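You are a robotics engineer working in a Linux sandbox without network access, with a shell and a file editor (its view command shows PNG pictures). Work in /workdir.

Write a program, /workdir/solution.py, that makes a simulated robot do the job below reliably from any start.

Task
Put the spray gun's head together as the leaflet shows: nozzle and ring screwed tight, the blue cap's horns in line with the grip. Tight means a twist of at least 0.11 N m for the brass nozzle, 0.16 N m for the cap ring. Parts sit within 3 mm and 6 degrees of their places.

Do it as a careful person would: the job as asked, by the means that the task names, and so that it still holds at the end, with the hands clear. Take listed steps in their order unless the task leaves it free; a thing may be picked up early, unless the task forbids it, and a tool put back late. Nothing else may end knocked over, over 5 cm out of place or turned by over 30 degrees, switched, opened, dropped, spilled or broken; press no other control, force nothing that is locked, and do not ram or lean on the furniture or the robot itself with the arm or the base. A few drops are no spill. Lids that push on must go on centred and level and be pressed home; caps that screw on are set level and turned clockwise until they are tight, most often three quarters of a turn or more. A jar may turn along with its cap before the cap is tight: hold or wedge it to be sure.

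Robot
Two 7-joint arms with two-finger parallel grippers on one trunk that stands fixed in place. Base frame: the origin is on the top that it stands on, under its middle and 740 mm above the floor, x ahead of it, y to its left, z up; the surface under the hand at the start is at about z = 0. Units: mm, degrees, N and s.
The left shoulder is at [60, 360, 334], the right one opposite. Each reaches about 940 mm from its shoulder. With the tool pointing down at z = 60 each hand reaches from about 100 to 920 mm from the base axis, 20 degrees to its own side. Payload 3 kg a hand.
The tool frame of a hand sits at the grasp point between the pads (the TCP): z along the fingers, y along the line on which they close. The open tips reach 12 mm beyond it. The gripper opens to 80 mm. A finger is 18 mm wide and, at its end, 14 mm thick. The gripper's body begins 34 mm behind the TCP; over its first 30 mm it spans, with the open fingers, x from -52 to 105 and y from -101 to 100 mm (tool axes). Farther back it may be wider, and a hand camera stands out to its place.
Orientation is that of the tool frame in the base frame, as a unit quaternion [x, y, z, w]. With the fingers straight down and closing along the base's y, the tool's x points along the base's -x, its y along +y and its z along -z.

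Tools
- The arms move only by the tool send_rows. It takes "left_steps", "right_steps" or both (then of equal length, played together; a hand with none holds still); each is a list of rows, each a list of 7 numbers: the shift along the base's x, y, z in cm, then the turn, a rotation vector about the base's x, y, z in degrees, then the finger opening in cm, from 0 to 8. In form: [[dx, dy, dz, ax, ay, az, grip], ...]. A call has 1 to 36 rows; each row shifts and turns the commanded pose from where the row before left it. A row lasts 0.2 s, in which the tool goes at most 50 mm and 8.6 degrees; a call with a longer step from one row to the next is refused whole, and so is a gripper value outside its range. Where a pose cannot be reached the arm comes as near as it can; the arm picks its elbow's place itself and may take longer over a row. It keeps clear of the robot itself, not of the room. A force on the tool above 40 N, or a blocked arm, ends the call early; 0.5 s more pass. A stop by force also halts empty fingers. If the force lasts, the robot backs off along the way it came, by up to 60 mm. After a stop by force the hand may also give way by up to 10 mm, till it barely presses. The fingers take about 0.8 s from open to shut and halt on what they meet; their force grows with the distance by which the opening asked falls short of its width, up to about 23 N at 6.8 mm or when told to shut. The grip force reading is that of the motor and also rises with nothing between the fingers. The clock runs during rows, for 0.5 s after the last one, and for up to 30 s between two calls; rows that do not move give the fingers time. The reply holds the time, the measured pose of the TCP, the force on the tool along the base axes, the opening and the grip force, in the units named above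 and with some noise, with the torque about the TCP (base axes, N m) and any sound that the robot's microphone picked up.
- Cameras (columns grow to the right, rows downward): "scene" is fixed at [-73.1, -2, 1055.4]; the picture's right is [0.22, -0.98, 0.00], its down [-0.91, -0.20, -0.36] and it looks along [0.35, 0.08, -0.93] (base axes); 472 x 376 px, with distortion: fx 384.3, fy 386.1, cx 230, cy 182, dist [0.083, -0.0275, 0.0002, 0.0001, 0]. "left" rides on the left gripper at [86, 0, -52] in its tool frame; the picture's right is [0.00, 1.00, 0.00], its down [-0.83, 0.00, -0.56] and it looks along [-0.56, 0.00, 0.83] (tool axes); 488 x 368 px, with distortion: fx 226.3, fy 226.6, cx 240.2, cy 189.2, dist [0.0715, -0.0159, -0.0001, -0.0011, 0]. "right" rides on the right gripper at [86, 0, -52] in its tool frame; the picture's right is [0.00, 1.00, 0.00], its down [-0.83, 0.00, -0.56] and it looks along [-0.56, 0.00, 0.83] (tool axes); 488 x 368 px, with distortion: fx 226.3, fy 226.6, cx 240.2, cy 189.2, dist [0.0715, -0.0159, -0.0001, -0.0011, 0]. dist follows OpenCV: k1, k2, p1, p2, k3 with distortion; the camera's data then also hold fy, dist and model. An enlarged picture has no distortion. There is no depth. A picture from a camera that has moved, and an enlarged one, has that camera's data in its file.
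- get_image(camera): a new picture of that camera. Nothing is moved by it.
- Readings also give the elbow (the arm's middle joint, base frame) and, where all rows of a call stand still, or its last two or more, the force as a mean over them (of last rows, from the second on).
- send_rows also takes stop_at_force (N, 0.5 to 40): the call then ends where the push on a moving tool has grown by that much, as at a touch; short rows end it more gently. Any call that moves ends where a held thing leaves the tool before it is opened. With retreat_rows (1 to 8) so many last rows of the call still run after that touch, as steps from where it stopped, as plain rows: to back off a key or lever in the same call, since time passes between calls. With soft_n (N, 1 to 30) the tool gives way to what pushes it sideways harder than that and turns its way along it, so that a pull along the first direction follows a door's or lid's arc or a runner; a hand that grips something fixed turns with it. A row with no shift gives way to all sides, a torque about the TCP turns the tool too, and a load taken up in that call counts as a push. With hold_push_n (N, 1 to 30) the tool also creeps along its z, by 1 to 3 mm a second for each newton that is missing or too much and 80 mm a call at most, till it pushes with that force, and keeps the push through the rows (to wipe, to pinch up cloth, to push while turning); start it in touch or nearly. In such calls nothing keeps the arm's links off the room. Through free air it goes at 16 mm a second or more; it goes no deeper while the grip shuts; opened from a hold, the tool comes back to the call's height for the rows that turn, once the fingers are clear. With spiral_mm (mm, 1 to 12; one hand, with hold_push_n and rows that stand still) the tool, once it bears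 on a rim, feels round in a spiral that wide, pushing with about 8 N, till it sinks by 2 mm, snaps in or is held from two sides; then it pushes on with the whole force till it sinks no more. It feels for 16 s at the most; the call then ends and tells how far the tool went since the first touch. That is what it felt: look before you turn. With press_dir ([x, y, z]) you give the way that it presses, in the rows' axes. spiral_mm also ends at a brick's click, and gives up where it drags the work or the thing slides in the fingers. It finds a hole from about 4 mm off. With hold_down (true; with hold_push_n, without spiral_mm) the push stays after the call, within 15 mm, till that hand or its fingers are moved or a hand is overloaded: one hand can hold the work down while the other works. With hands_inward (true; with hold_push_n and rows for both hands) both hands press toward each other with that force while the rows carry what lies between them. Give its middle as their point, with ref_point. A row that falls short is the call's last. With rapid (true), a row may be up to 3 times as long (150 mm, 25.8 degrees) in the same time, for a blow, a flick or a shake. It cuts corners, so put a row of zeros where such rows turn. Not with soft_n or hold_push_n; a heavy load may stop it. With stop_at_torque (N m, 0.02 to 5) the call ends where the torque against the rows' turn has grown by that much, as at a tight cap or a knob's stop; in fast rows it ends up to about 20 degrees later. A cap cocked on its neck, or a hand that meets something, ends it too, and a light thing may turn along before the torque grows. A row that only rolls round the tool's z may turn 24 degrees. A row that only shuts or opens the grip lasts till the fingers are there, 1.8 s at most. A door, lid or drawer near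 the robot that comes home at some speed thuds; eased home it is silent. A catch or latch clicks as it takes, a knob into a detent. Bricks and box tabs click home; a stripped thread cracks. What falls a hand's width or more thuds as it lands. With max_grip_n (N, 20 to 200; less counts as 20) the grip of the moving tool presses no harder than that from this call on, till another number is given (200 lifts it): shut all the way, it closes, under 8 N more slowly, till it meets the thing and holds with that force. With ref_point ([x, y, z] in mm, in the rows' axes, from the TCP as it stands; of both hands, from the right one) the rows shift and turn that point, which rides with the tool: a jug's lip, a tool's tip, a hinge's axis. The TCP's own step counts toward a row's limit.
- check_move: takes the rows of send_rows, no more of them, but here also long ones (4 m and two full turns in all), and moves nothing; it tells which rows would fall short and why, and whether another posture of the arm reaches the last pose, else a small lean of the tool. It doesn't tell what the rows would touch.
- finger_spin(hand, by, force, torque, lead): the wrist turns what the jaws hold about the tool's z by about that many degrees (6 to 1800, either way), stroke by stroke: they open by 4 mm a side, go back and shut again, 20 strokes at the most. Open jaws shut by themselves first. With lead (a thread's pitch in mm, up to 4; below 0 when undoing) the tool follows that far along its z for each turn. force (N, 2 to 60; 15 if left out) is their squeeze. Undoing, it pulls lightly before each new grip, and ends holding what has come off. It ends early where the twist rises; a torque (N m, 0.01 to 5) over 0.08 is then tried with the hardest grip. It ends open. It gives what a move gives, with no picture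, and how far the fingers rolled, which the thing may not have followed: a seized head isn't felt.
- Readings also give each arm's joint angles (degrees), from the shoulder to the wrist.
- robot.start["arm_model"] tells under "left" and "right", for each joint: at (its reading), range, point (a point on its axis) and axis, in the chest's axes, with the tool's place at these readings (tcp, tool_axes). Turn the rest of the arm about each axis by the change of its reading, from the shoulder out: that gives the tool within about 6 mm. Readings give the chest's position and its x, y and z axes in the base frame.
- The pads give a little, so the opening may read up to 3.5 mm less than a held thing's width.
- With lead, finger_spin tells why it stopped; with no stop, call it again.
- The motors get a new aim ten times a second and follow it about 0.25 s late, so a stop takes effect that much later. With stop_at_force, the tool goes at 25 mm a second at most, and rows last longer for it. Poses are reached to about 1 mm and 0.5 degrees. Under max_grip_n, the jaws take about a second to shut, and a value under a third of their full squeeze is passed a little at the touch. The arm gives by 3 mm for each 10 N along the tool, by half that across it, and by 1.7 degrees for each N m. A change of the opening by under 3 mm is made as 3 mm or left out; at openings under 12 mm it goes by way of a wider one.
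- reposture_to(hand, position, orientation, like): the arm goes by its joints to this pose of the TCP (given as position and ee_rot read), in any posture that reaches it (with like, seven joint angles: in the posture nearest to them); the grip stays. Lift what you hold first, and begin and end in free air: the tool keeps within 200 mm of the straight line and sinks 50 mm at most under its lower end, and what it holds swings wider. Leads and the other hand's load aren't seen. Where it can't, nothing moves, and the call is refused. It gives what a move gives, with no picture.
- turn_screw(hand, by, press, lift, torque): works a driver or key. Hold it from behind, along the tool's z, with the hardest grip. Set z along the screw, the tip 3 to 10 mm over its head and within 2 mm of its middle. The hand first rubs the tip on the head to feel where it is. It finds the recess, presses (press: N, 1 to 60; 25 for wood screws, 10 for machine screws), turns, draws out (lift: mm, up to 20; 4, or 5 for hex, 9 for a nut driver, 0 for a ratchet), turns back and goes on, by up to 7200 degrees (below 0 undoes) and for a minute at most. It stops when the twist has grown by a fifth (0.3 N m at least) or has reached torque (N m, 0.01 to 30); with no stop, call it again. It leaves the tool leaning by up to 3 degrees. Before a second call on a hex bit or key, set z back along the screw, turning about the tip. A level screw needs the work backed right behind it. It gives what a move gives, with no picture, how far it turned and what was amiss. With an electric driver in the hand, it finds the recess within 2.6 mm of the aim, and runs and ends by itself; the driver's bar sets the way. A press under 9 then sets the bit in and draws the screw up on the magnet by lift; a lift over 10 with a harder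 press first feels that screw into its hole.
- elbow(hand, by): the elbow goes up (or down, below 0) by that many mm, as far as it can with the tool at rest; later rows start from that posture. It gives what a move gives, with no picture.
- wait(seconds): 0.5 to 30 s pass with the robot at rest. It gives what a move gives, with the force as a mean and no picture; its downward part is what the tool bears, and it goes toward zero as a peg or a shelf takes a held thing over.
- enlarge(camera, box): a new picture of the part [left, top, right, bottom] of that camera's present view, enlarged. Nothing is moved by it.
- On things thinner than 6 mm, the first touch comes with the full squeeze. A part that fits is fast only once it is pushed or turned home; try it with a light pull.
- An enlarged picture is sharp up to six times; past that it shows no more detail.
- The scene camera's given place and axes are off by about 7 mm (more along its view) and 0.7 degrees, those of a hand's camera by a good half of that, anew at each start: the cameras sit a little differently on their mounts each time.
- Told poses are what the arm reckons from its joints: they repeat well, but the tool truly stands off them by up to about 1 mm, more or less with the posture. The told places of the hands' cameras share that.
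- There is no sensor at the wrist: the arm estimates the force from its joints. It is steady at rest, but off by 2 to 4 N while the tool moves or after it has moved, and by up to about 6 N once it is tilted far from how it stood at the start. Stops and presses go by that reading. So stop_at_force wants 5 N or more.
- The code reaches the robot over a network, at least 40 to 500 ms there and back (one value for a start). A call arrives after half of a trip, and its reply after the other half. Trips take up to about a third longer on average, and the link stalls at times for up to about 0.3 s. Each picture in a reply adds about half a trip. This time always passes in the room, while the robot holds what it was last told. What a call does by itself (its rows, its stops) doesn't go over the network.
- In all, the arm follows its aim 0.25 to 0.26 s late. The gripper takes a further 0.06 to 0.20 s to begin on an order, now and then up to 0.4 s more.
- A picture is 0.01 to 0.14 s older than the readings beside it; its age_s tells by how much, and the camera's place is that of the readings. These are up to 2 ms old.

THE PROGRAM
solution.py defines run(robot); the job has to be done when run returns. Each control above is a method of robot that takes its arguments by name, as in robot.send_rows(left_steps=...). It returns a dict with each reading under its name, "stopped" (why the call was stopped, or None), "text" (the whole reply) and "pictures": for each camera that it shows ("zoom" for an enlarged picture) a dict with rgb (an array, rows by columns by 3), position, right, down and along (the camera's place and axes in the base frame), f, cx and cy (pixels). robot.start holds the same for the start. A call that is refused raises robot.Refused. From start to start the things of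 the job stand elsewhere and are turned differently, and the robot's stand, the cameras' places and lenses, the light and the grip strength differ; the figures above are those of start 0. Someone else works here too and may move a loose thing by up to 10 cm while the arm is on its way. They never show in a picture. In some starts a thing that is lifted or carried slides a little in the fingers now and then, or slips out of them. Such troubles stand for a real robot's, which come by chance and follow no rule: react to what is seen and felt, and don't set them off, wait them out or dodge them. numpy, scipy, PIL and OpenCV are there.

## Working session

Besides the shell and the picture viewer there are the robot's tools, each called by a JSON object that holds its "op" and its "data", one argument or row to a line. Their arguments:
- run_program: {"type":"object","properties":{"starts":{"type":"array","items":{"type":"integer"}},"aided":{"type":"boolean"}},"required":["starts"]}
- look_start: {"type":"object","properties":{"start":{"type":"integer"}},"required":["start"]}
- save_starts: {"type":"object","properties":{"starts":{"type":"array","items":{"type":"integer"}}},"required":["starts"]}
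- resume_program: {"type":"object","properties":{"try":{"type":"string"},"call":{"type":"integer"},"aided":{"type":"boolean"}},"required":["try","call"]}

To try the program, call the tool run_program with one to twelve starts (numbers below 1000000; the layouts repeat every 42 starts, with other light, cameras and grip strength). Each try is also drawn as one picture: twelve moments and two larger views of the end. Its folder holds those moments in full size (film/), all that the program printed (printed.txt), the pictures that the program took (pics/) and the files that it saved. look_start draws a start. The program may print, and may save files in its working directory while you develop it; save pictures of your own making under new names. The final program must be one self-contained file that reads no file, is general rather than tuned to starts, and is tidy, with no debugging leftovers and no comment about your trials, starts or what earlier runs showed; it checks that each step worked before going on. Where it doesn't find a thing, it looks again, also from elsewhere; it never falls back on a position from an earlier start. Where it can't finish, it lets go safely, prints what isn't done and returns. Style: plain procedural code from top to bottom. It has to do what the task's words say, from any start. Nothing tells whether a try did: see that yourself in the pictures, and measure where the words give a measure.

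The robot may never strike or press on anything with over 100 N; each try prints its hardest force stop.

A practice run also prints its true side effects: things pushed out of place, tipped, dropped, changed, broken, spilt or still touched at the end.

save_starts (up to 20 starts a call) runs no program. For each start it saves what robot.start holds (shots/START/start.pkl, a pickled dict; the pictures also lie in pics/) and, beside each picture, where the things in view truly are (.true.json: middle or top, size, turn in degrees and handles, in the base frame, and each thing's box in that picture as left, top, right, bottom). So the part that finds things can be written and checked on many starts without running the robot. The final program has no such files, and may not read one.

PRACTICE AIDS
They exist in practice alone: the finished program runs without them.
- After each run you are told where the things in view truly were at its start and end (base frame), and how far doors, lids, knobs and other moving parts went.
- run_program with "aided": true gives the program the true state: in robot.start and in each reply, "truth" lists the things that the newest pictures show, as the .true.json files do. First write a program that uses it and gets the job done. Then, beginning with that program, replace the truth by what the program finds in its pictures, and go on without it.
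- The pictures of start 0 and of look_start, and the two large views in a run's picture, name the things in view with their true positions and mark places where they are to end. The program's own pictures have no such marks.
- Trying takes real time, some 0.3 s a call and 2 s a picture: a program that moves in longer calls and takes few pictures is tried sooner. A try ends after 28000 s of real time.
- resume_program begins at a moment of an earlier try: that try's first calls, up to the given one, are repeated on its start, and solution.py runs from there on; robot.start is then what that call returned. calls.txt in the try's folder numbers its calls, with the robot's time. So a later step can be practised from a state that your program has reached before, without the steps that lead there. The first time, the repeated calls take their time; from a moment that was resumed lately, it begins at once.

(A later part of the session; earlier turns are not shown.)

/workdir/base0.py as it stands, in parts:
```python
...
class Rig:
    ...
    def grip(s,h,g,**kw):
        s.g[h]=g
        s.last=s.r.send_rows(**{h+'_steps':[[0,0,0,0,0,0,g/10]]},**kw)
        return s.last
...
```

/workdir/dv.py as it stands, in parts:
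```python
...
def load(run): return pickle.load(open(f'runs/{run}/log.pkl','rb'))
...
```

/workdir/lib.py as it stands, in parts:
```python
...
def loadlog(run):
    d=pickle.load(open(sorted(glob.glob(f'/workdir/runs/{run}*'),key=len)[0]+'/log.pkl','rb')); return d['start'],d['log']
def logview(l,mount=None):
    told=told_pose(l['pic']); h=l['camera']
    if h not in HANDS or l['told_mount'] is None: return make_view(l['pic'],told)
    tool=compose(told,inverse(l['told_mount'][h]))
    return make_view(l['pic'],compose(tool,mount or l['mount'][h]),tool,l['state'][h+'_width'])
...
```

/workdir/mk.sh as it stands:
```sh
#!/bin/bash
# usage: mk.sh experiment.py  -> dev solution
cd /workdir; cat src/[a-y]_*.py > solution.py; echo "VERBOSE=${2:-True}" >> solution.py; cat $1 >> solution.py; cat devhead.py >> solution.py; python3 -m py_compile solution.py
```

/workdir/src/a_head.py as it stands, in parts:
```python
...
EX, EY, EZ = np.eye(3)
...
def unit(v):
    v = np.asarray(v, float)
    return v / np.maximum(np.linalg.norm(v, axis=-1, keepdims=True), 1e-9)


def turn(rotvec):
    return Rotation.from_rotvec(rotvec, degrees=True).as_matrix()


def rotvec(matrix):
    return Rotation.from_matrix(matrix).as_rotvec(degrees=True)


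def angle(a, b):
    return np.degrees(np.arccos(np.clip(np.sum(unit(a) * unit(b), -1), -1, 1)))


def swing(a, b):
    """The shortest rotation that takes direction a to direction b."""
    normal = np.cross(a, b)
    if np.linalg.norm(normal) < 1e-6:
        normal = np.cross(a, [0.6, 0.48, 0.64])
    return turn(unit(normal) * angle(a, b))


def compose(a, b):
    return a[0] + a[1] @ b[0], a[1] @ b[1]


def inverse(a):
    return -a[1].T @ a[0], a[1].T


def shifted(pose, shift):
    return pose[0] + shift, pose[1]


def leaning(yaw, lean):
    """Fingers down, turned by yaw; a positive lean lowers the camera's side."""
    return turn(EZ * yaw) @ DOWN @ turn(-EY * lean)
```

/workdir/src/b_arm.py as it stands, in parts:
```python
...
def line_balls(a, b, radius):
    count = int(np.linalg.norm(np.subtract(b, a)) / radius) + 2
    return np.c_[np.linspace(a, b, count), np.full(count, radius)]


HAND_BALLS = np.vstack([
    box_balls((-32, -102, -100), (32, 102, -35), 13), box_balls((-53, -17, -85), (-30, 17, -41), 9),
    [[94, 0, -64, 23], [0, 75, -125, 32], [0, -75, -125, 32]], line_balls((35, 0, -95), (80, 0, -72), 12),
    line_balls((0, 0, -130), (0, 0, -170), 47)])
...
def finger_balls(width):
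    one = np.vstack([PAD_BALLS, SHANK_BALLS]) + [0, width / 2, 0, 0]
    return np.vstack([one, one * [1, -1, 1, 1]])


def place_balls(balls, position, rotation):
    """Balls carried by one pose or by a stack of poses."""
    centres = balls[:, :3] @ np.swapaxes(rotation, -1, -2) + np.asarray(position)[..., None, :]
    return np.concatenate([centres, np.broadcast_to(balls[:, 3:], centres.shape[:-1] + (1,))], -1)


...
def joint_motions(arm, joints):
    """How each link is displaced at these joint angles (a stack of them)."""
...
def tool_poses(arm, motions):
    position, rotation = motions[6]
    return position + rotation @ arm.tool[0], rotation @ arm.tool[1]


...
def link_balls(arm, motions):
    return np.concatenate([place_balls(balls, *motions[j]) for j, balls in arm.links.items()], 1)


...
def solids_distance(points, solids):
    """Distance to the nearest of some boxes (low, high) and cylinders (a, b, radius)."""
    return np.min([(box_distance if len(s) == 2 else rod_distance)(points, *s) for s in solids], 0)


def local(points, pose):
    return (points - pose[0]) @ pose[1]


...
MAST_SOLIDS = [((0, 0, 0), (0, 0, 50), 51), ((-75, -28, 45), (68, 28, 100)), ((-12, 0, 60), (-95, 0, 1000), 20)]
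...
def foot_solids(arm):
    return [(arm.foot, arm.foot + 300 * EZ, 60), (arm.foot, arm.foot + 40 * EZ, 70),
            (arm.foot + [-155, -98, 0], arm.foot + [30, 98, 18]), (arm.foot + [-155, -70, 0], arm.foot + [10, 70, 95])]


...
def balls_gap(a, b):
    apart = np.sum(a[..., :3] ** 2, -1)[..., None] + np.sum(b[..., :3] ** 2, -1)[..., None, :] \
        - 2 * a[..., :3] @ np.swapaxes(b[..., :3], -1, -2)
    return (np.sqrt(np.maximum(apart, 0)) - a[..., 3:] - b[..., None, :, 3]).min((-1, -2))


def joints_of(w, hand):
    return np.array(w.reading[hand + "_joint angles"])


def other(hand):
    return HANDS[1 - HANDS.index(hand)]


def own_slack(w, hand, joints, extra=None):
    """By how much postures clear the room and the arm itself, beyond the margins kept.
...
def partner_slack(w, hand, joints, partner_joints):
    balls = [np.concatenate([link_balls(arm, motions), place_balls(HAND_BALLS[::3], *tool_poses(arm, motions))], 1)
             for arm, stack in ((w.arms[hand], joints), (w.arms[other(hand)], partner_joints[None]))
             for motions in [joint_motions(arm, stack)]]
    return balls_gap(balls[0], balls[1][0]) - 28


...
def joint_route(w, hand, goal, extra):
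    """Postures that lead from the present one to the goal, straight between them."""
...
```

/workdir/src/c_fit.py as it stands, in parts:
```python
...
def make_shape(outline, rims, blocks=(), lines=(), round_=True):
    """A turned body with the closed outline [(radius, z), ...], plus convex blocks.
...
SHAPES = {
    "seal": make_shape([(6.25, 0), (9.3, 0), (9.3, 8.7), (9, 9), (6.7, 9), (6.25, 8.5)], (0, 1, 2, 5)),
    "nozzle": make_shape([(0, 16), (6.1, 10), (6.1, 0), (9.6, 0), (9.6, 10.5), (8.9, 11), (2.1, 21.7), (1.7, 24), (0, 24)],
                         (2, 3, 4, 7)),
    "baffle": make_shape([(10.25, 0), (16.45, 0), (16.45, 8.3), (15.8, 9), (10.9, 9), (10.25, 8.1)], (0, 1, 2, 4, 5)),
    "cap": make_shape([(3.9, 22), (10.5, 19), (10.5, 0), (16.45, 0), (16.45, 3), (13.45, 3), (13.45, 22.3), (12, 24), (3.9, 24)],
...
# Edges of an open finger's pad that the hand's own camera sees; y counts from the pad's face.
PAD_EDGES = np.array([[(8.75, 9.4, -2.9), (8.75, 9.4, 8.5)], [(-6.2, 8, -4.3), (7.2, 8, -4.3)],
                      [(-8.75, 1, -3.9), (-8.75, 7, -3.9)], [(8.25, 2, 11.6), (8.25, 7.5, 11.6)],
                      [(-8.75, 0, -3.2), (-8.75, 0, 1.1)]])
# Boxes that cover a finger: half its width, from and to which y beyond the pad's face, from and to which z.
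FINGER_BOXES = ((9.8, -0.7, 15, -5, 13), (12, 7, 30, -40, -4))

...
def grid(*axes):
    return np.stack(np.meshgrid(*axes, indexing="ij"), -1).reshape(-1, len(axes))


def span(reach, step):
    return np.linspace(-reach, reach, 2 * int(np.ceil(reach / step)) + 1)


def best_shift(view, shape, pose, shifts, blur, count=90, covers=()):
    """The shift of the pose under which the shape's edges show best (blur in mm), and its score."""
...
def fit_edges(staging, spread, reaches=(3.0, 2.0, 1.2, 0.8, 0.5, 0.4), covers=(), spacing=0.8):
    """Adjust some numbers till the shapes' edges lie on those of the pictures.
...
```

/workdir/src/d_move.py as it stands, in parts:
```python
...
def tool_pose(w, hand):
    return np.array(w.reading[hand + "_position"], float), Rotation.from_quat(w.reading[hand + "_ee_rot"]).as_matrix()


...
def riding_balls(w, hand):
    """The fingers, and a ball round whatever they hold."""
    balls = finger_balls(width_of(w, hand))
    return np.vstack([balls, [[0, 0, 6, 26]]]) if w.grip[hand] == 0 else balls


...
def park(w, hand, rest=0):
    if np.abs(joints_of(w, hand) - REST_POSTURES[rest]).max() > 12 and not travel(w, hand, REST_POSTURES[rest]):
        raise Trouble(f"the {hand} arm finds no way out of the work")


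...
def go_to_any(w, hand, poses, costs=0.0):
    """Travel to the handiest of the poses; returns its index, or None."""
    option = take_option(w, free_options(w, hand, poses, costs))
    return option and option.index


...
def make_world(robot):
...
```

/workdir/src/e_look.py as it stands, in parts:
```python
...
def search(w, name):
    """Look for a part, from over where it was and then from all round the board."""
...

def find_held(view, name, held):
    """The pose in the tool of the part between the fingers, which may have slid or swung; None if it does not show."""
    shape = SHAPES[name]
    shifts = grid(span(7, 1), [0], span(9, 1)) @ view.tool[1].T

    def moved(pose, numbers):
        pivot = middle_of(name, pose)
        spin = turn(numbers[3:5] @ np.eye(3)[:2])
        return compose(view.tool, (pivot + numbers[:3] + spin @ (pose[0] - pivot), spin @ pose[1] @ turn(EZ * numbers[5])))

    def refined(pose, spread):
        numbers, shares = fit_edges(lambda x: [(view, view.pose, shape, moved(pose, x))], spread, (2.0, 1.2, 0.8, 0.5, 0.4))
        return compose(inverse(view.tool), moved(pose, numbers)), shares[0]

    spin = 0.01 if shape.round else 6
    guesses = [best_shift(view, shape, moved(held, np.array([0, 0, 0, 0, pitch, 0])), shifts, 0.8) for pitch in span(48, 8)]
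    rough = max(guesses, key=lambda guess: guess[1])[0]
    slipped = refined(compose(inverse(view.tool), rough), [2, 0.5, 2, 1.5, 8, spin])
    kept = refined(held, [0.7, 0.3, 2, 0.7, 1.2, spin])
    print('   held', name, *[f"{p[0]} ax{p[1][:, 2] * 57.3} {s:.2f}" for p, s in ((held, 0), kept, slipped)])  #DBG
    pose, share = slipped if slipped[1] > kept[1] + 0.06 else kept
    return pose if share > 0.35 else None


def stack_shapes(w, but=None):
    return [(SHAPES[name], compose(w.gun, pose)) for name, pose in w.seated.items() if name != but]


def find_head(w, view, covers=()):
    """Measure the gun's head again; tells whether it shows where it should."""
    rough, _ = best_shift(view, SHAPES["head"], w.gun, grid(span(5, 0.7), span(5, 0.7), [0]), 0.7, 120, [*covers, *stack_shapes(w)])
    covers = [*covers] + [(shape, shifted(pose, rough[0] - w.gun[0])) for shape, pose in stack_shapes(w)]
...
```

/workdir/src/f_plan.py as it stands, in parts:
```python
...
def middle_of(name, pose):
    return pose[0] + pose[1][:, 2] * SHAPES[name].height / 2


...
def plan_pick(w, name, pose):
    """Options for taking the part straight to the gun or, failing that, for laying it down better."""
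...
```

```bash
cd /workdir && python3 - <<'E'
import re
def sub(f,a,b,cnt=1):
    s=open(f).read(); assert a in s,(f,a); open(f,'w').write(s.replace(a,b,cnt))
sub('src/c_fit.py','''make_shape([(6.25, 0), (9.3, 0), (9.3, 8.7), (9, 9), (6.7, 9), (6.25, 8.5)], (0, 1, 2, 5)),''',
 '''make_shape([(6.2, 0.3), (7, 0), (8.9, 0), (9.25, 0.35), (9.25, 8.6), (8.85, 9), (6.95, 9), (6.2, 8.3)],
                       (0, 3, 4, 5, 6, 7)),''')
sub('src/c_fit.py','''PAD_EDGES = np.array([[(8.75, 9.4, -2.9), (8.75, 9.4, 8.5)], [(-6.2, 8, -4.3), (7.2, 8, -4.3)],
                      [(-8.75, 1, -3.9), (-8.75, 7, -3.9)], [(8.25, 2, 11.6), (8.25, 7.5, 11.6)],
                      [(-8.75, 0, -3.2), (-8.75, 0, 1.1)]])''','''PAD_EDGES = np.array([[(8.75, 9.4, -4.1), (8.75, 9.4, 7.3)], [(-6.2, 8, -5.5), (7.2, 8, -5.5)],
                      [(-8.75, 1, -5.1), (-8.75, 7, -5.1)], [(8.25, 2, 10.4), (8.25, 7.5, 10.4)],
                      [(-8.75, 0, -4.4), (-8.75, 0, -0.1)]])''')
sub('src/c_fit.py','((9.8, -0.7, 15, -5, 13), (12, 7, 30, -40, -4))','((9.5, -0.3, 15, -6.2, 11.6), (12, 7, 30, -40, -5))')
s=open('src/e_look.py').read()
a=s.index('def find_held'); b=s.index('def stack_shapes')
s=s[:a]+'''def find_held(view, name, held):
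    """The pose in the tool of the part between the fingers, which may have slid or swung; None if it does not show.

    The grooves in the pads centre and straighten a part that lies along them.
    """
    shape, spin = SHAPES[name], 0.01 if SHAPES[name].round else 8

    def moved(pose, numbers):
        pivot = middle_of(name, pose)
        swung = turn(numbers[3:5] @ np.eye(3)[:2])
        return compose(view.tool, (pivot + numbers[:3] + swung @ (pose[0] - pivot), swung @ pose[1] @ turn(EZ * numbers[5])))

    def refined(guesses, shifts, spread, favour):
        rough = max((best_shift(view, shape, moved(pose, np.array([0, 0, 0, 0, pitch, yaw])), shifts @ view.tool[1].T, 0.7, 140)
                     for pose, pitch, yaw in guesses), key=lambda guess: guess[1])[0]
        rough = compose(inverse(view.tool), rough)
        numbers, shares = fit_edges(lambda x: [(view, view.pose, shape, moved(rough, x))], spread, (1.5, 1.0, 0.6, 0.4), spacing=0.6)
        return shares[0] + favour, shares[0], compose(inverse(view.tool), moved(rough, numbers))

    fits = [refined([(held, pitch, 0) for pitch in span(48, 8)], grid(span(7, 1), [0], span(9, 1)), [1, 0.3, 1.5, 1, 8, spin], 0),
            refined([(held, 0, 0)], grid([0], [0], [0]), [0.3, 0.2, 1, 0.5, 1, spin], 0.05)]
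    if angle(held[1][:, 2], -EZ) < 15:
        grooved = held[0] * EZ, swing(held[1][:, 2], -EZ) @ held[1]
        fits.append(refined([(grooved, 0, yaw) for yaw in ([0] if shape.round else span(18, 6))], grid([0], [0], span(9, 0.5)),
                            [0.02, 0.2, 1.5, 0.3, 0.1, spin], 0.14))
    print('   held', name, held[0], *[f"| {p[0]} ax{p[1][:, 2] * 57.3} {s:.2f}" for _, s, p in fits])  #DBG
    _, share, pose = max(fits, key=lambda fit: fit[0])
    return pose if share > 0.35 else None


'''+s[b:]
open('src/e_look.py','w').write(s)
E
cat > v10.py <<'E'
from lib import *
for s in (0,1,7):
    st,log=loadlog(f'021_start{s}')
    for l in log:
        if l['by']=='look_at_held' and l['n']<56:
            h=l['camera']; v=logview(l,shifted(l['mount'][h],-1.2*EZ)); name='nozzle' if 'seal' in l['seated'] else 'seal'
            t=time.time(); find_held(v,name,l['held'][h])
print(time.time()-t)
E
python3 v10.py
```

```text
   held seal [ 0.  0. 14.] | [ 0.1  -0.06 12.7 ] ax[  0.35   0.   -57.3 ] 0.72 | [-0.14 -0.05 12.85] ax[  0.48  -0.02 -57.3 ] 0.72 | [-0.   -0.05 12.79] ax[  0.04  -0.01 -57.3 ] 0.72
   held seal [-0.84 -0.05 14.55] | [ 0.21 -0.08 12.75] ax[  0.15  -0.   -57.3 ] 0.73 | [-0.49 -0.07 13.18] ax[  0.66  -0.   -57.3 ] 0.73 | [-0.   -0.07 12.89] ax[  0.03   0.   -57.3 ] 0.73
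   held seal [-1.67 -0.04 15.13] | [-6.83 -0.08 13.23] ax[-29.3    0.19 -49.24] 0.37 | [-1.21 -0.02 13.59] ax[  1.07   0.16 -57.29] 0.71 | [-0.   -0.04 12.87] ax[  0.04   0.01 -57.3 ] 0.71
   held seal [-2.07  0.   15.35] | [-5.89  0.05 13.25] ax[-29.64  -0.13 -49.04] 0.40 | [-2.17 -0.05 14.77] ax[  1.03   0.32 -57.29] 0.53 | [ 0.   -0.13 13.3 ] ax[ -0.01   0.03 -57.3 ] 0.50
   held seal [-1.73 -0.   14.68] | [-0.45  0.05 12.48] ax[  4.94  -0.72 -57.08] 0.72 | [-1.36 -0.04 13.11] ax[  5.04   0.1  -57.08] 0.44 | [-0.   -0.02 12.39] ax[  0.07  -0.01 -57.3 ] 0.50
   held seal [ 0.  0. 14.] | [-0.51  0.09 12.83] ax[  0.84  -0.07 -57.29] 0.77 | [-0.13  0.1  12.59] ax[  0.5   -0.07 -57.3 ] 0.75 | [-0.    0.1  12.53] ax[  0.05  -0.03 -57.3 ] 0.75
   held seal [-0.68  0.05 14.22] | [ 0.45  0.1  12.29] ax[  0.23  -0.16 -57.3 ] 0.72 | [-0.46  0.08 12.91] ax[  0.62  -0.07 -57.3 ] 0.72 | [-0.    0.08 12.62] ax[  0.06  -0.01 -57.3 ] 0.72
   held seal [-0.82  0.1  14.33] | [-5.94  0.04  7.48] ax[-26.89  -0.37 -50.6 ] 0.54 | [-0.67  0.07 13.02] ax[  0.69  -0.09 -57.3 ] 0.73 | [-0.    0.09 12.6 ] ax[  0.05  -0.04 -57.3 ] 0.73
   held seal [-2.61  0.06 15.55] | [-0.22  0.11 12.58] ax[  1.76  -0.09 -57.27] 0.73 | [-2.14  0.02 13.84] ax[  2.81   0.08 -57.23] 0.74 | [-0.    0.09 12.5 ] ax[  0.09   0.02 -57.3 ] 0.70
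   held seal [-2.68  0.05 15.47] | [-0.52 -0.02 12.7 ] ax[  2.84   0.2  -57.23] 0.73 | [-2.32 -0.06 13.85] ax[  3.92   0.17 -57.17] 0.73 | [-0.    0.01 12.4 ] ax[  0.07   0.02 -57.3 ] 0.63
   held seal [-2.76 -0.04 15.44] | [-7.11 -0.07 13.02] ax[-30.62   0.8  -48.42] 0.43 | [-2.4  -0.08 13.88] ax[  4.2    0.1  -57.15] 0.70 | [-0.    0.   12.39] ax[  0.06   0.03 -57.3 ] 0.60
   held seal [ 0.  0. 14.] | [-0.65  0.1  13.05] ax[  0.54  -0.01 -57.3 ] 0.76 | [-0.19  0.1  12.74] ax[  0.24  -0.02 -57.3 ] 0.76 | [-0.    0.1  12.62] ax[  0.02  -0.01 -57.3 ] 0.76
   held seal [-0.75  0.11 14.31] | [-4.5   0.2  13.04] ax[-31.95  -1.07 -47.55] 0.52 | [-0.71  0.06 13.23] ax[  0.58  -0.12 -57.3 ] 0.63 | [-0.    0.05 12.75] ax[  0.03  -0.05 -57.3 ] 0.62
   held seal [-1.04  0.06 14.64] | [-0.43  0.04 12.99] ax[  0.61   0.   -57.3 ] 0.68 | [-1.17  0.01 14.54] ax[ -3.14  -0.03 -57.21] 0.53 | [-0.    0.05 12.72] ax[  0.04  -0.02 -57.3 ] 0.67
   held nozzle [ 0. 12.  8.] | [-5.55 12.21 11.49] ax[  0.   -57.3   -0.06] 0.55 | [-0.23 11.83  6.97] ax[  0.   -57.3    0.09] 0.63
   held nozzle [-0.37 11.83  8.26] | [-2.76 11.56  9.07] ax[  0.05 -57.3   -0.35] 0.58 | [-0.42 11.82  7.18] ax[  0.   -57.3    0.22] 0.60
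0.09369874000549316
```

```bash
cd /workdir && grep -h -B2 -A1 REFUSED runs/021_start*/dbg.txt | cut -c1-330 | head -24; grep -h -B3 -A1 "body" runs/021_start3/dbg.txt | cut -c1-420 | head; grep -h "REFUSED" runs/0*/printed.txt | cut -c1-300 | sort | uniq -c | sort -rn | head
```

```text
SNAP 55 92.5
  [56] 97.9 send_r l  p[376.9, -211.4, 77.1] F[-0.6, 2.5, 0.9] T[-0.27, -0.06, -0.18] w33.4/0.1 q[60, 38, 1, 103, -1, 39, 32]  
  [56] REFUSED reposture_to it found no way there; nothing moved
  [57] 98.8 send_r l  p[376.9, -211.4, 77.1] F[-0.6, 2.4, 0.8] T[-0.24, -0.09, -0.21] w33.4/0.0 q[60, 38, 1, 103, -1, 39, 32]  
  [57] REFUSED reposture_to it found no way there; nothing moved
  [58] 99.7 send_r l  p[376.9, -211.4, 77.1] F[-0.6, 2.5, 0.9] T[-0.28, -0.06, -0.2] w33.4/0.0 q[60, 38, 1, 103, -1, 39, 32]  
  [58] REFUSED reposture_to it found no way there; nothing moved
  [59] 100.6 send_r l  p[376.9, -211.4, 77.1] F[-0.6, 2.5, 0.9] T[-0.25, -0.05, -0.21] w33.4/0.0 q[60, 38, 1, 103, -1, 39, 32]  
  [59] REFUSED reposture_to it found no way there; nothing moved
Traceback (most recent call last):
GRIP seal right True [152.3 203.1  13.9] [ 0.  0. -1.] [0. 1. 0.] [ 0.   0.  13.5] 0.8
  [25] 33.2 send_r r  p[158.8, 201.8, 65.5] F[0.7, -0.1, 1.8] T[0.1, -0.12, 0.1] w32.6/0.0 q[82, 29, -3, 121, 11, 30, 71]  ["right hand out of reach, approached as far as the arm can: row 1 (row 1: the arm would meet the robot's body; short by 7.0 mm and 4.0 degrees)", 'head pan, tilt: [4.3, 67.8]']
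Traceback (most recent call last):
```

```bash
cd /workdir && cat >> lib.py <<'E'
def loadw(run,n):
    d=pickle.load(open(sorted(glob.glob(f'/workdir/runs/{run}*'),key=len)[0]+'/log.pkl','rb'))
    w=SimpleNamespace(robot=None,**pickle.loads(d['snaps'][n]))
    for p in w.lens.values(): p['rgb']=np.zeros(p['size'],np.uint8)
    if not hasattr(w,'reading'): w.reading=[l for l in d['log'] if l['n']<=n][-1]['state']
    return w
E
cat > t5.py <<'E'
from lib import *
w=loadw('021_start7',55); print(w.fitters,joints_of(w,'left'),joints_of(w,'right'))
t=time.time(); o=plan_pick(w,'nozzle',w.parts['nozzle']); print(time.time()-t)
for x in o[:4]: print(x.hand,x.joints,x.rest,round(x.cost,1),round(x.grip.cost,1),x.grip.held[0],x.grip.pose[1][:,2])
x=o[0]; r=joint_route(w,x.hand,x.joints,riding_balls(w,x.hand))
for q in [joints_of(w,x.hand)]+r:
    print(q,tool_poses(w.arms[x.hand],joint_motions(w.arms[x.hand],q[None]))[0], own_slack(w,x.hand,q[None]),partner_slack(w,x.hand,q[None],joints_of(w,other(x.hand))))
E
python3 t5.py; grep -E "SNAP|GRIP|DOWN" runs/021_start7/dbg.txt; sed -n '/GRIP nozzle/,/SNAP 55/p' runs/021_start7/dbg.txt | cut -c1-200
```

```text
['left', 'right'] [ 60.   38.2   1.1 103.   -1.   38.8  31.8] [-40.4 -30.1   0.2 125.1   0.2  84.9 -40.2]
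4.767427921295166
left [ 72.12  64.09   0.81  58.93 -31.57  90.71 -37.71] 0 13.4 3.7 [ 0.71  0.   12.71] [ 0.35  0.61 -0.71]
left [ 82.55  65.22 -17.32  59.89 -16.33  87.27 -43.7 ] 0 13.5 3.7 [ 0.71  0.   12.71] [ 0.35  0.61 -0.71]
left [ 70.31  59.42   1.65  66.11 -30.18  84.65 -37.16] 0 13.7 4.2 [ 0.99  0.   12.41] [ 0.32  0.56 -0.77]
left [ 82.17  60.59 -17.    67.03 -14.79  81.14 -43.85] 0 13.8 4.2 [ 0.99  0.   12.41] [ 0.32  0.56 -0.77]
[ 60.   38.2   1.1 103.   -1.   38.8  31.8] [[ 376.45 -211.56   76.93]] [89.38] [151.27]
[ 72.2   58.72   0.92  61.32 -31.57  93.36 -39.1 ] [[ 360.17 -239.73  111.37]] [62.84] [19.98]
[ 72.12  64.09   0.81  58.93 -31.57  90.71 -37.71] [[ 360.17 -239.73   61.37]] [61.14] [36.43]
SNAP 17 6.6
GRIP seal right True [250.8 216.   22.2] [-0. -0. -1.] [-1.   0.3 -0. ] [ 0.  0. 14.] 1.4
SNAP 34 36.1
SNAP 34 36.1
GRIP nozzle left False [228.7 -99.3  25. ] [ 0.3  0.  -1. ] [-0.1  1.   0. ] [ 0. 12.  8.] 17.7
DOWN nozzle [ 383.5 -201.7   19.1] 90.24220385807534
SNAP 55 92.5
GRIP nozzle left False [228.7 -99.3  25. ] [ 0.3  0.  -1. ] [-0.1  1.   0. ] [ 0. 12.  8.] 17.7
  [43] 59.2 send_r l  p[216.1, -100.2, 73.6] F[1.4, 0.0, 1.0] T[0.02, 0.21, 0.11] w38.2/0.0 q[110, 23, -34, 141, -7, 18, 90]  
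  [44] 61.8 send_r l {'stop_at_force': 12} p[227.9, -99.4, 25.3] F[2.8, 0.8, -0.2] T[-0.31, 0.48, 0.1] w38.2/0.1 q[103, 31, -28, 139, -3, 12, 87]  
  [45] 62.7 send_r l  p[227.9, -99.4, 25.2] F[1.9, 1.1, -0.4] T[-0.29, 0.38, 0.12] w23.4/41.0 q[103, 31, -28, 139, -3, 12, 86]  
  [46] 64.0 send_r l  p[228.2, -99.1, 75.7] F[0.0, 0.8, -0.2] T[-0.08, 0.06, -0.07] w23.4/41.1 q[108, 22, -34, 141, -7, 18, 87]  
   held nozzle [ 0. 12.  8.] ax[ -0.  -57.3  -0. ] 0.00 [-0.4 11.8  8.3] ax[  0.  -57.3   0.1] 0.66 [-0.9 11.8  8.7] ax[  0.  -57.3   0.1] 0.65
  [48] 83.0 repost l  p[307.6, -169.4, 539.5] F[0.8, 0.4, -0.9] T[-0.2, 0.11, -0.2] w23.4/40.5 q[92, -10, -24, 105, -9, 62, 111] dq0  
  [49] 86.4 repost l  p[377.3, -211.6, 77.5] F[-0.5, 1.4, 1.2] T[-0.02, -0.05, -0.06] w23.4/41.2 q[60, 38, 1, 103, -1, 39, 32] dq1  
   held nozzle [-0.4 11.8  8.3] ax[  0.  -57.3   0.1] 0.00 [-0.4 11.8  8.4] ax[  0.  -57.3   0.2] 0.63 [-4.  11.4 11.5] ax[  0.  -57.3  -1.6] 0.59
  [51] 89.2 send_r l {'stop_at_force': 7} p[377.3, -211.8, 27.4] F[0.8, 1.2, 0.9] T[-0.21, 0.09, 0.1] w23.4/41.4 q[60, 44, 1, 101, -1, 35, 32]  
DOWN nozzle [ 383.5 -201.7   19.1] 90.24220385807534
  [52] 90.1 send_r l  p[377.4, -211.8, 27.2] F[0.9, 1.1, 1.2] T[-0.21, 0.12, 0.07] w38.4/0.0 q[60, 44, 1, 101, -1, 35, 32]  
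  [53] 91.2 wait l {'seconds': 0.5} p[377.3, -211.8, 27.2] F[0.9, 1.2, 1.2] T[-0.2, 0.13, 0.07] w38.4/0.0 q[60, 44, 1, 101, -1, 35, 32]  
  [54] 92.5 send_r l  p[376.9, -211.4, 77.2] F[-0.6, 2.4, 0.9] T[-0.27, -0.08, -0.22] w38.4/0.0 q[60, 38, 1, 103, -1, 39, 32]  
   recognise nozzle [ 376.3 -211.6   17.2] 89 [ 59.  28. 100.]
   board [-1.   0.1] [0.7]
     TRUTH nozzle seal [310.0, -5.0, 154.0] yaw 22.0 tilt 0 [149.0, 158.0]
     TRUTH brass nozzle [377.0, -212.0, 18.0] yaw -30.0 tilt 90 [9.0, 28.0]
SNAP 55 92.5
```

```bash
cd /workdir && cat > e10.py <<'E'
def job(robot):
    import pickle
    w=make_world(robot); robot.w=w
    park(w,'left',0)
    rng=np.random.default_rng(0); out=[]
    arm=w.arms['left']; links=link_balls(arm,joint_motions(arm,joints_of(w,'left')[None]))[0]
    for home in ([330,60,330],):
        go_to_any(w,'right',[(np.array(home,float),leaning(-30,0))])
        for k in range(220):
            p,R=tool_pose(w,'right')
            R2=turn(unit(np.r_[rng.normal(size=2),0])*rng.uniform(0,45))@leaning(rng.uniform(-150,110),0)
            kind=k%4
            if kind==0: goal=np.array([60,360,rng.uniform(20,120)]); start=goal+unit([rng.uniform(0,1),-1,0])*330
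            elif kind==1: goal=np.array([0,0,rng.uniform(20,200)]); start=goal+unit([1,rng.uniform(-.2,1.2),0])*300
            elif kind==2: goal=np.array([60,360,rng.uniform(100,350)]); start=goal+unit([rng.uniform(0,1),-1,0])*350
            else: goal=np.array([rng.uniform(200,330),600,rng.uniform(20,250)]); start=goal*[1,0,1]+[0,200,0]
            rows=[[*((start-p)/10),*rotvec(R2@R.T),8.]]+[[*(unit(goal-start)*1.0),0,0,0,8.]]*33
            r=robot._r.check_move(right_steps=[list(map(float,x)) for x in rows])
            out.append((kind,start,unit(goal-start),R2,r['text'],{a:b for a,b in r.items() if a not in('pictures','text')}))
            if k<3: print(r.keys(),r['text'][:700])
    pickle.dump((out,w.reading,w.arms),open('probe.pkl','wb'))
E
./mk.sh e10.py True
```

```text
(no output)
```

{"op": "run_program", "data": {
  "starts": [3]
}}

```text
start 3: the program ran to its end; ended at 77 s after 226 calls; force stops 0; side effects: none; picture: runs/022_start3/film.png
truly, at the start (base frame, mm): air baffle middle [340.0, 246.0, 14.0], turned -116.0 degrees; air cap middle [152.0, -29.0, 23.0], turned 26.0 degrees; brass nozzle middle [240.0, -252.0, 9.0], turned 55.0 degrees; cap ring middle [292.0, -244.0, 16.0], turned 93.0 degrees; spray gun leaflet middle [529.0, 87.0, 133.0], turned -87.0 degrees; spray gun middle [260.0, 63.0, 93.0], turned -90.0 degrees; spray gun work board middle [280.0, 50.0, 5.0], turned -90.0 degrees
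truly, at the end (base frame, mm): air baffle middle [340.0, 246.0, 14.0], turned -116.0 degrees; air cap middle [152.0, -29.0, 23.0], turned 26.0 degrees; brass nozzle middle [240.0, -252.0, 9.0], turned 55.0 degrees; cap ring middle [292.0, -244.0, 16.0], turned 93.0 degrees; spray gun middle [260.0, 63.0, 93.0], turned -90.0 degrees; spray gun leaflet middle [529.0, 87.0, 133.0], turned -87.0 degrees; spray gun work board middle [280.0, 50.0, 5.0], turned -90.0 degrees
  [1] 1.7 wait r {'seconds': 1} p[553.2, -223.2, 427.1] F[-0.1, 0.0, 0.0] T[-0.02, 0.0, -0.01] w80.1/0.1 q[10, -9, 5, 115, 1, 74, 15]  ['head pan, tilt: [4.3, 67.8]']
  [4] 5.1 repost l  p[478.9, 424.4, 435.8] F[2.0, -0.4, 0.6] T[0.15, 0.35, -0.05] w80.1/0.1 q[-14, -25, 5, 129, 2, 76, -10] dq1  ['head pan, tilt: [4.3, 67.8]']
  [5] 6.9 repost l  p[359.7, 611.1, 489.9] F[0.8, -0.2, -0.6] T[0.07, 0.03, 0.03] w80.1/0.0 q[-40, -30, 0, 125, 0, 85, -40] dq0  ['head pan, tilt: [4.3, 67.8]']
  [6] 9.8 repost r  p[329.9, 60.6, 329.9] F[1.0, 0.9, 2.3] T[-0.1, -0.02, 0.19] w80.1/0.1 q[54, -8, 3, 128, 1, 60, 87] dq3  ['head pan, tilt: [4.3, 67.8]']
dict_keys(['stopped', 'text', 'right hand would fall short', 'pictures']) right hand would fall short: row 1, 2, 3, 4, 5, 6, 7, 8, 9, 10, 11, 12, 13, 14, 15, 16, 17, 18, 19, 20, 21, 22, 23, 24, 25, 26, 27, 28, 29, 30, 31, 32, 33, 34 (row 1: the arm would meet the robot's body; short by 102.0 mm and 49.0 degrees; no clear posture reaches the last pose from here)
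dict_keys(['stopped', 'text', 'right hand would fall short', 'pictures']) right hand would fall short: row 26, 27, 28, 29, 30, 31, 32, 33, 34 (row 26: the arm would meet the robot's body; short by 10.0 mm and 0.0 degrees; no clear posture reaches the last pose from here)
dict_keys(['stopped', 'text', 'right hand would fall short', 'pictures']) right hand would fall short: row 1, 2, 3, 4, 5, 6, 7, 8, 9, 10, 11, 12, 13, 14, 15, 16, 17, 18, 19, 20, 21, 22, 23, 24, 25, 26, 27, 28, 29, 30, 31, 32, 33, 34 (row 1: the arm would meet the robot's body; short by 30.0 mm and 23.0 degrees; no clear posture reaches the last pose from here)
calls 6 pics 2 real 155 cpu 1
```

```bash
cd /workdir && cat > t6.py <<'E'
from lib import *
import re,collections
out,rd,arms=pickle.load(open('runs/022_start3/probe.pkl','rb'))
arm=arms['left']; L=link_balls(arm,joint_motions(arm,np.array(rd['left_joint angles'])[None]))[0]
LH=place_balls(HAND_BALLS,*[x[0] for x in tool_poses(arm,joint_motions(arm,np.array(rd['left_joint angles'])[None]))])
why=collections.Counter(); res=[]
for kind,start,d,R,text,_ in out:
    m=re.search(r"\(row (\d+): (.*?); short by ([\d.]+) mm and ([\d.]+)",text)
    if not m: why[kind,'free']+=1; continue
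    row=int(m[1]); why[kind,m[2],row==1]+=1
    if row==1 or 'meet' not in m[2]: continue
    p=start+d*(10*(row-1)-float(m[3]))
    B=place_balls(np.vstack([HAND_BALLS,finger_balls(80),line_balls((0,0,-190),(0,0,-245),48)]),p,R)
    g=lambda S:(solids_distance(B[:,:3],S)-B[:,3])
    gf,gm=g(foot_solids(arm)),g(MAST_SOLIDS); gl=balls_gap(B,np.vstack([L,LH]))
    k=np.argmin([gf.min(),gm.min(),gl]); b=B[[gf.argmin(),gm.argmin(),0][k]]
    res.append((int(k),round(min(gf.min(),gm.min(),gl)),kind,p,R,local(b[:3],(p,R)).round(),b[2].round(),m[2]))
print(why)
for k in range(3): print(k,sorted(r[1] for r in res if r[0]==k))
for r in sorted(res,key=lambda r:(r[0],r[1]))[::3]: print(r[0],r[1],r[2],r[3].round(),r[5],r[6],r[7][-12:])
pickle.dump(res,open('res.pkl','wb'))
E
python3 t6.py
```

```text
Counter({(1, "the arm would meet the robot's body", False): 36, (2, 'the arm would meet the other arm', False): 29, (0, "the arm would meet the robot's body", False): 20, (0, "the arm would meet the robot's body", True): 18, (2, "the arm would meet the robot's body", True): 17, (3, "the arm would meet the robot's body", True): 17, (0, 'the arm would meet the other arm', False): 13, (3, 'the arm would meet the other arm', True): 12, (1, "the arm would meet the robot's body", True): 12, (3, 'the arm would meet the other arm', False): 11, (3, 'the arm is stretched', False): 8, (2, "the arm would meet the robot's body", False): 7, (1, 'the arm would meet the other arm', True): 7, (3, 'joint 7 at its end (1 is at the shoulder)', False): 4, (3, "the arm would meet the robot's body", False): 3, (2, 'joint 7 at its end (1 is at the shoulder)', False): 2, (0, 'joint 4, 6 at its end (1 is at the shoulder)', True): 1, (0, 'joint 1, 2 at its end (1 is at the shoulder)', False): 1, (0, 'joint 7 at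 its end (1 is at the shoulder)', True): 1, (0, 'joint 3, 7 at its end (1 is at the shoulder)', False): 1})
0 [-2, 2, 6, 14, 29, 32, 34, 34, 34, 35, 35, 36, 38, 38, 38, 40, 41, 43, 65, 67, 72, 97]
1 [-33, -24, -23, -22, -18, -17, -16, -16, -13, -13, -11, -11, -10, -9, -8, -8, -5, -5, -5, -5, -4, -3, -2, -2, 0, 5, 5, 9, 11, 15, 16, 23, 23, 29, 36, 49, 50, 64, 72, 75, 79, 88]
2 [-12, -11, -7, -5, 0, 4, 4, 7, 8, 9, 10, 14, 15, 15, 15, 15, 16, 16, 17, 17, 18, 18, 18, 19, 19, 19, 20, 21, 22, 22, 23, 23, 23, 24, 25, 26, 26, 26, 26, 26, 27, 27, 27, 27, 29, 30, 32, 35, 36, 36, 38, 38, 40, 73, 80]
0 -2 0 [130. 266. 107.] [ 94.  -0. -64.] 214.0 he other arm
0 14 0 [149. 267. 104.] [ 94.  -0. -64.] 213.0 robot's body
0 34 3 [222. 401. 110.] [ 19. -89. -48.] 168.0 he other arm
0 35 0 [202. 218.  82.] [ 94.   0. -64.] 146.0 robot's body
0 38 0 [131. 251.  89.] [-6. 51.  8.] 81.0 robot's body
0 40 0 [ 88. 219.  25.] [-5. 44.  8.] 46.0 he other arm
0 65 2 [218. 199. 110.] [ 94.  -0. -64.] 176.0 he other arm
0 97 0 [210. 162.  97.] [ 94.   0. -64.] 176.0 robot's body
1 -23 1 [101.  28. 148.] [  -0.   -0. -245.] 370.0 robot's body
1 -17 0 [67. 61. 44.] [ 94.   0. -64.] 98.0 robot's body
1 -13 1 [ 51.  49. 143.] [   0.   75. -125.] 261.0 robot's body
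1 -11 1 [60. 44. 80.] [  -0.    0. -245.] 315.0 robot's body
1 -8 1 [ 41.  10. 115.] [ 62.  -0. -81.] 198.0 robot's body
1 -5 1 [55.  7. 91.] [  5. -44.   8.] 79.0 robot's body
1 -4 1 [160.   5. 109.] [ 94.  -0. -64.] 119.0 robot's body
1 -2 1 [94. 90. 84.] [  4. -61. -25.] 103.0 robot's body
1 5 1 [59. 30. 77.] [ 6. 44.  9.] 93.0 robot's body
1 15 2 [ 65.  40. 348.] [ 19. -89. -87.] 436.0 robot's body
1 23 1 [142.  62. 139.] [ 94.   0. -64.] 161.0 robot's body
1 49 0 [211. 113.  41.] [ 94.   0. -64.] 51.0 robot's body
1 72 1 [207.  15. 141.] [-19. -89. -48.] 173.0 robot's body
1 88 2 [232. 119. 139.] [-19. -89. -48.] 152.0 robot's body
2 -7 2 [176. 187. 175.] [-19. -89. -87.] 265.0 he other arm
2 4 2 [188. 169. 234.] [-19. -89. -87.] 332.0 he other arm
2 8 0 [160. 149.  38.] [-19. -89. -87.] 146.0 he other arm
2 14 3 [221. 261. 179.] [-19. -89. -87.] 220.0 he other arm
2 15 3 [257. 380. 246.] [-19. -89. -87.] 318.0 he other arm
2 16 2 [213. 180. 250.] [-19. -89. -87.] 342.0 he other arm
2 18 2 [157. 231. 226.] [-19. -89. -87.] 344.0 he other arm
2 19 2 [ 98. 135. 279.] [-19. -89. -87.] 367.0 he other arm
2 20 2 [214. 184. 213.] [-19. -89. -87.] 281.0 he other arm
2 22 2 [162. 180. 127.] [-19. -89. -87.] 205.0 he other arm
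2 23 0 [210. 169. 118.] [-19. -89. -87.] 212.0 he other arm
2 26 2 [204. 130. 305.] [-19. -89. -87.] 394.0 he other arm
2 26 2 [161. 130. 236.] [-19. -89. -87.] 311.0 he other arm
2 27 2 [131. 120. 161.] [-19. -89. -87.] 265.0 he other arm
2 29 2 [111. 172. 286.] [-19. -89. -87.] 304.0 he other arm
2 35 0 [152. 177.  60.] [-19. -89. -87.] 147.0 robot's body
2 38 3 [254. 270. 109.] [-19. -89. -87.] 181.0 he other arm
2 73 2 [184. 162. 152.] [-19. -89. -87.] 272.0 he other arm
```

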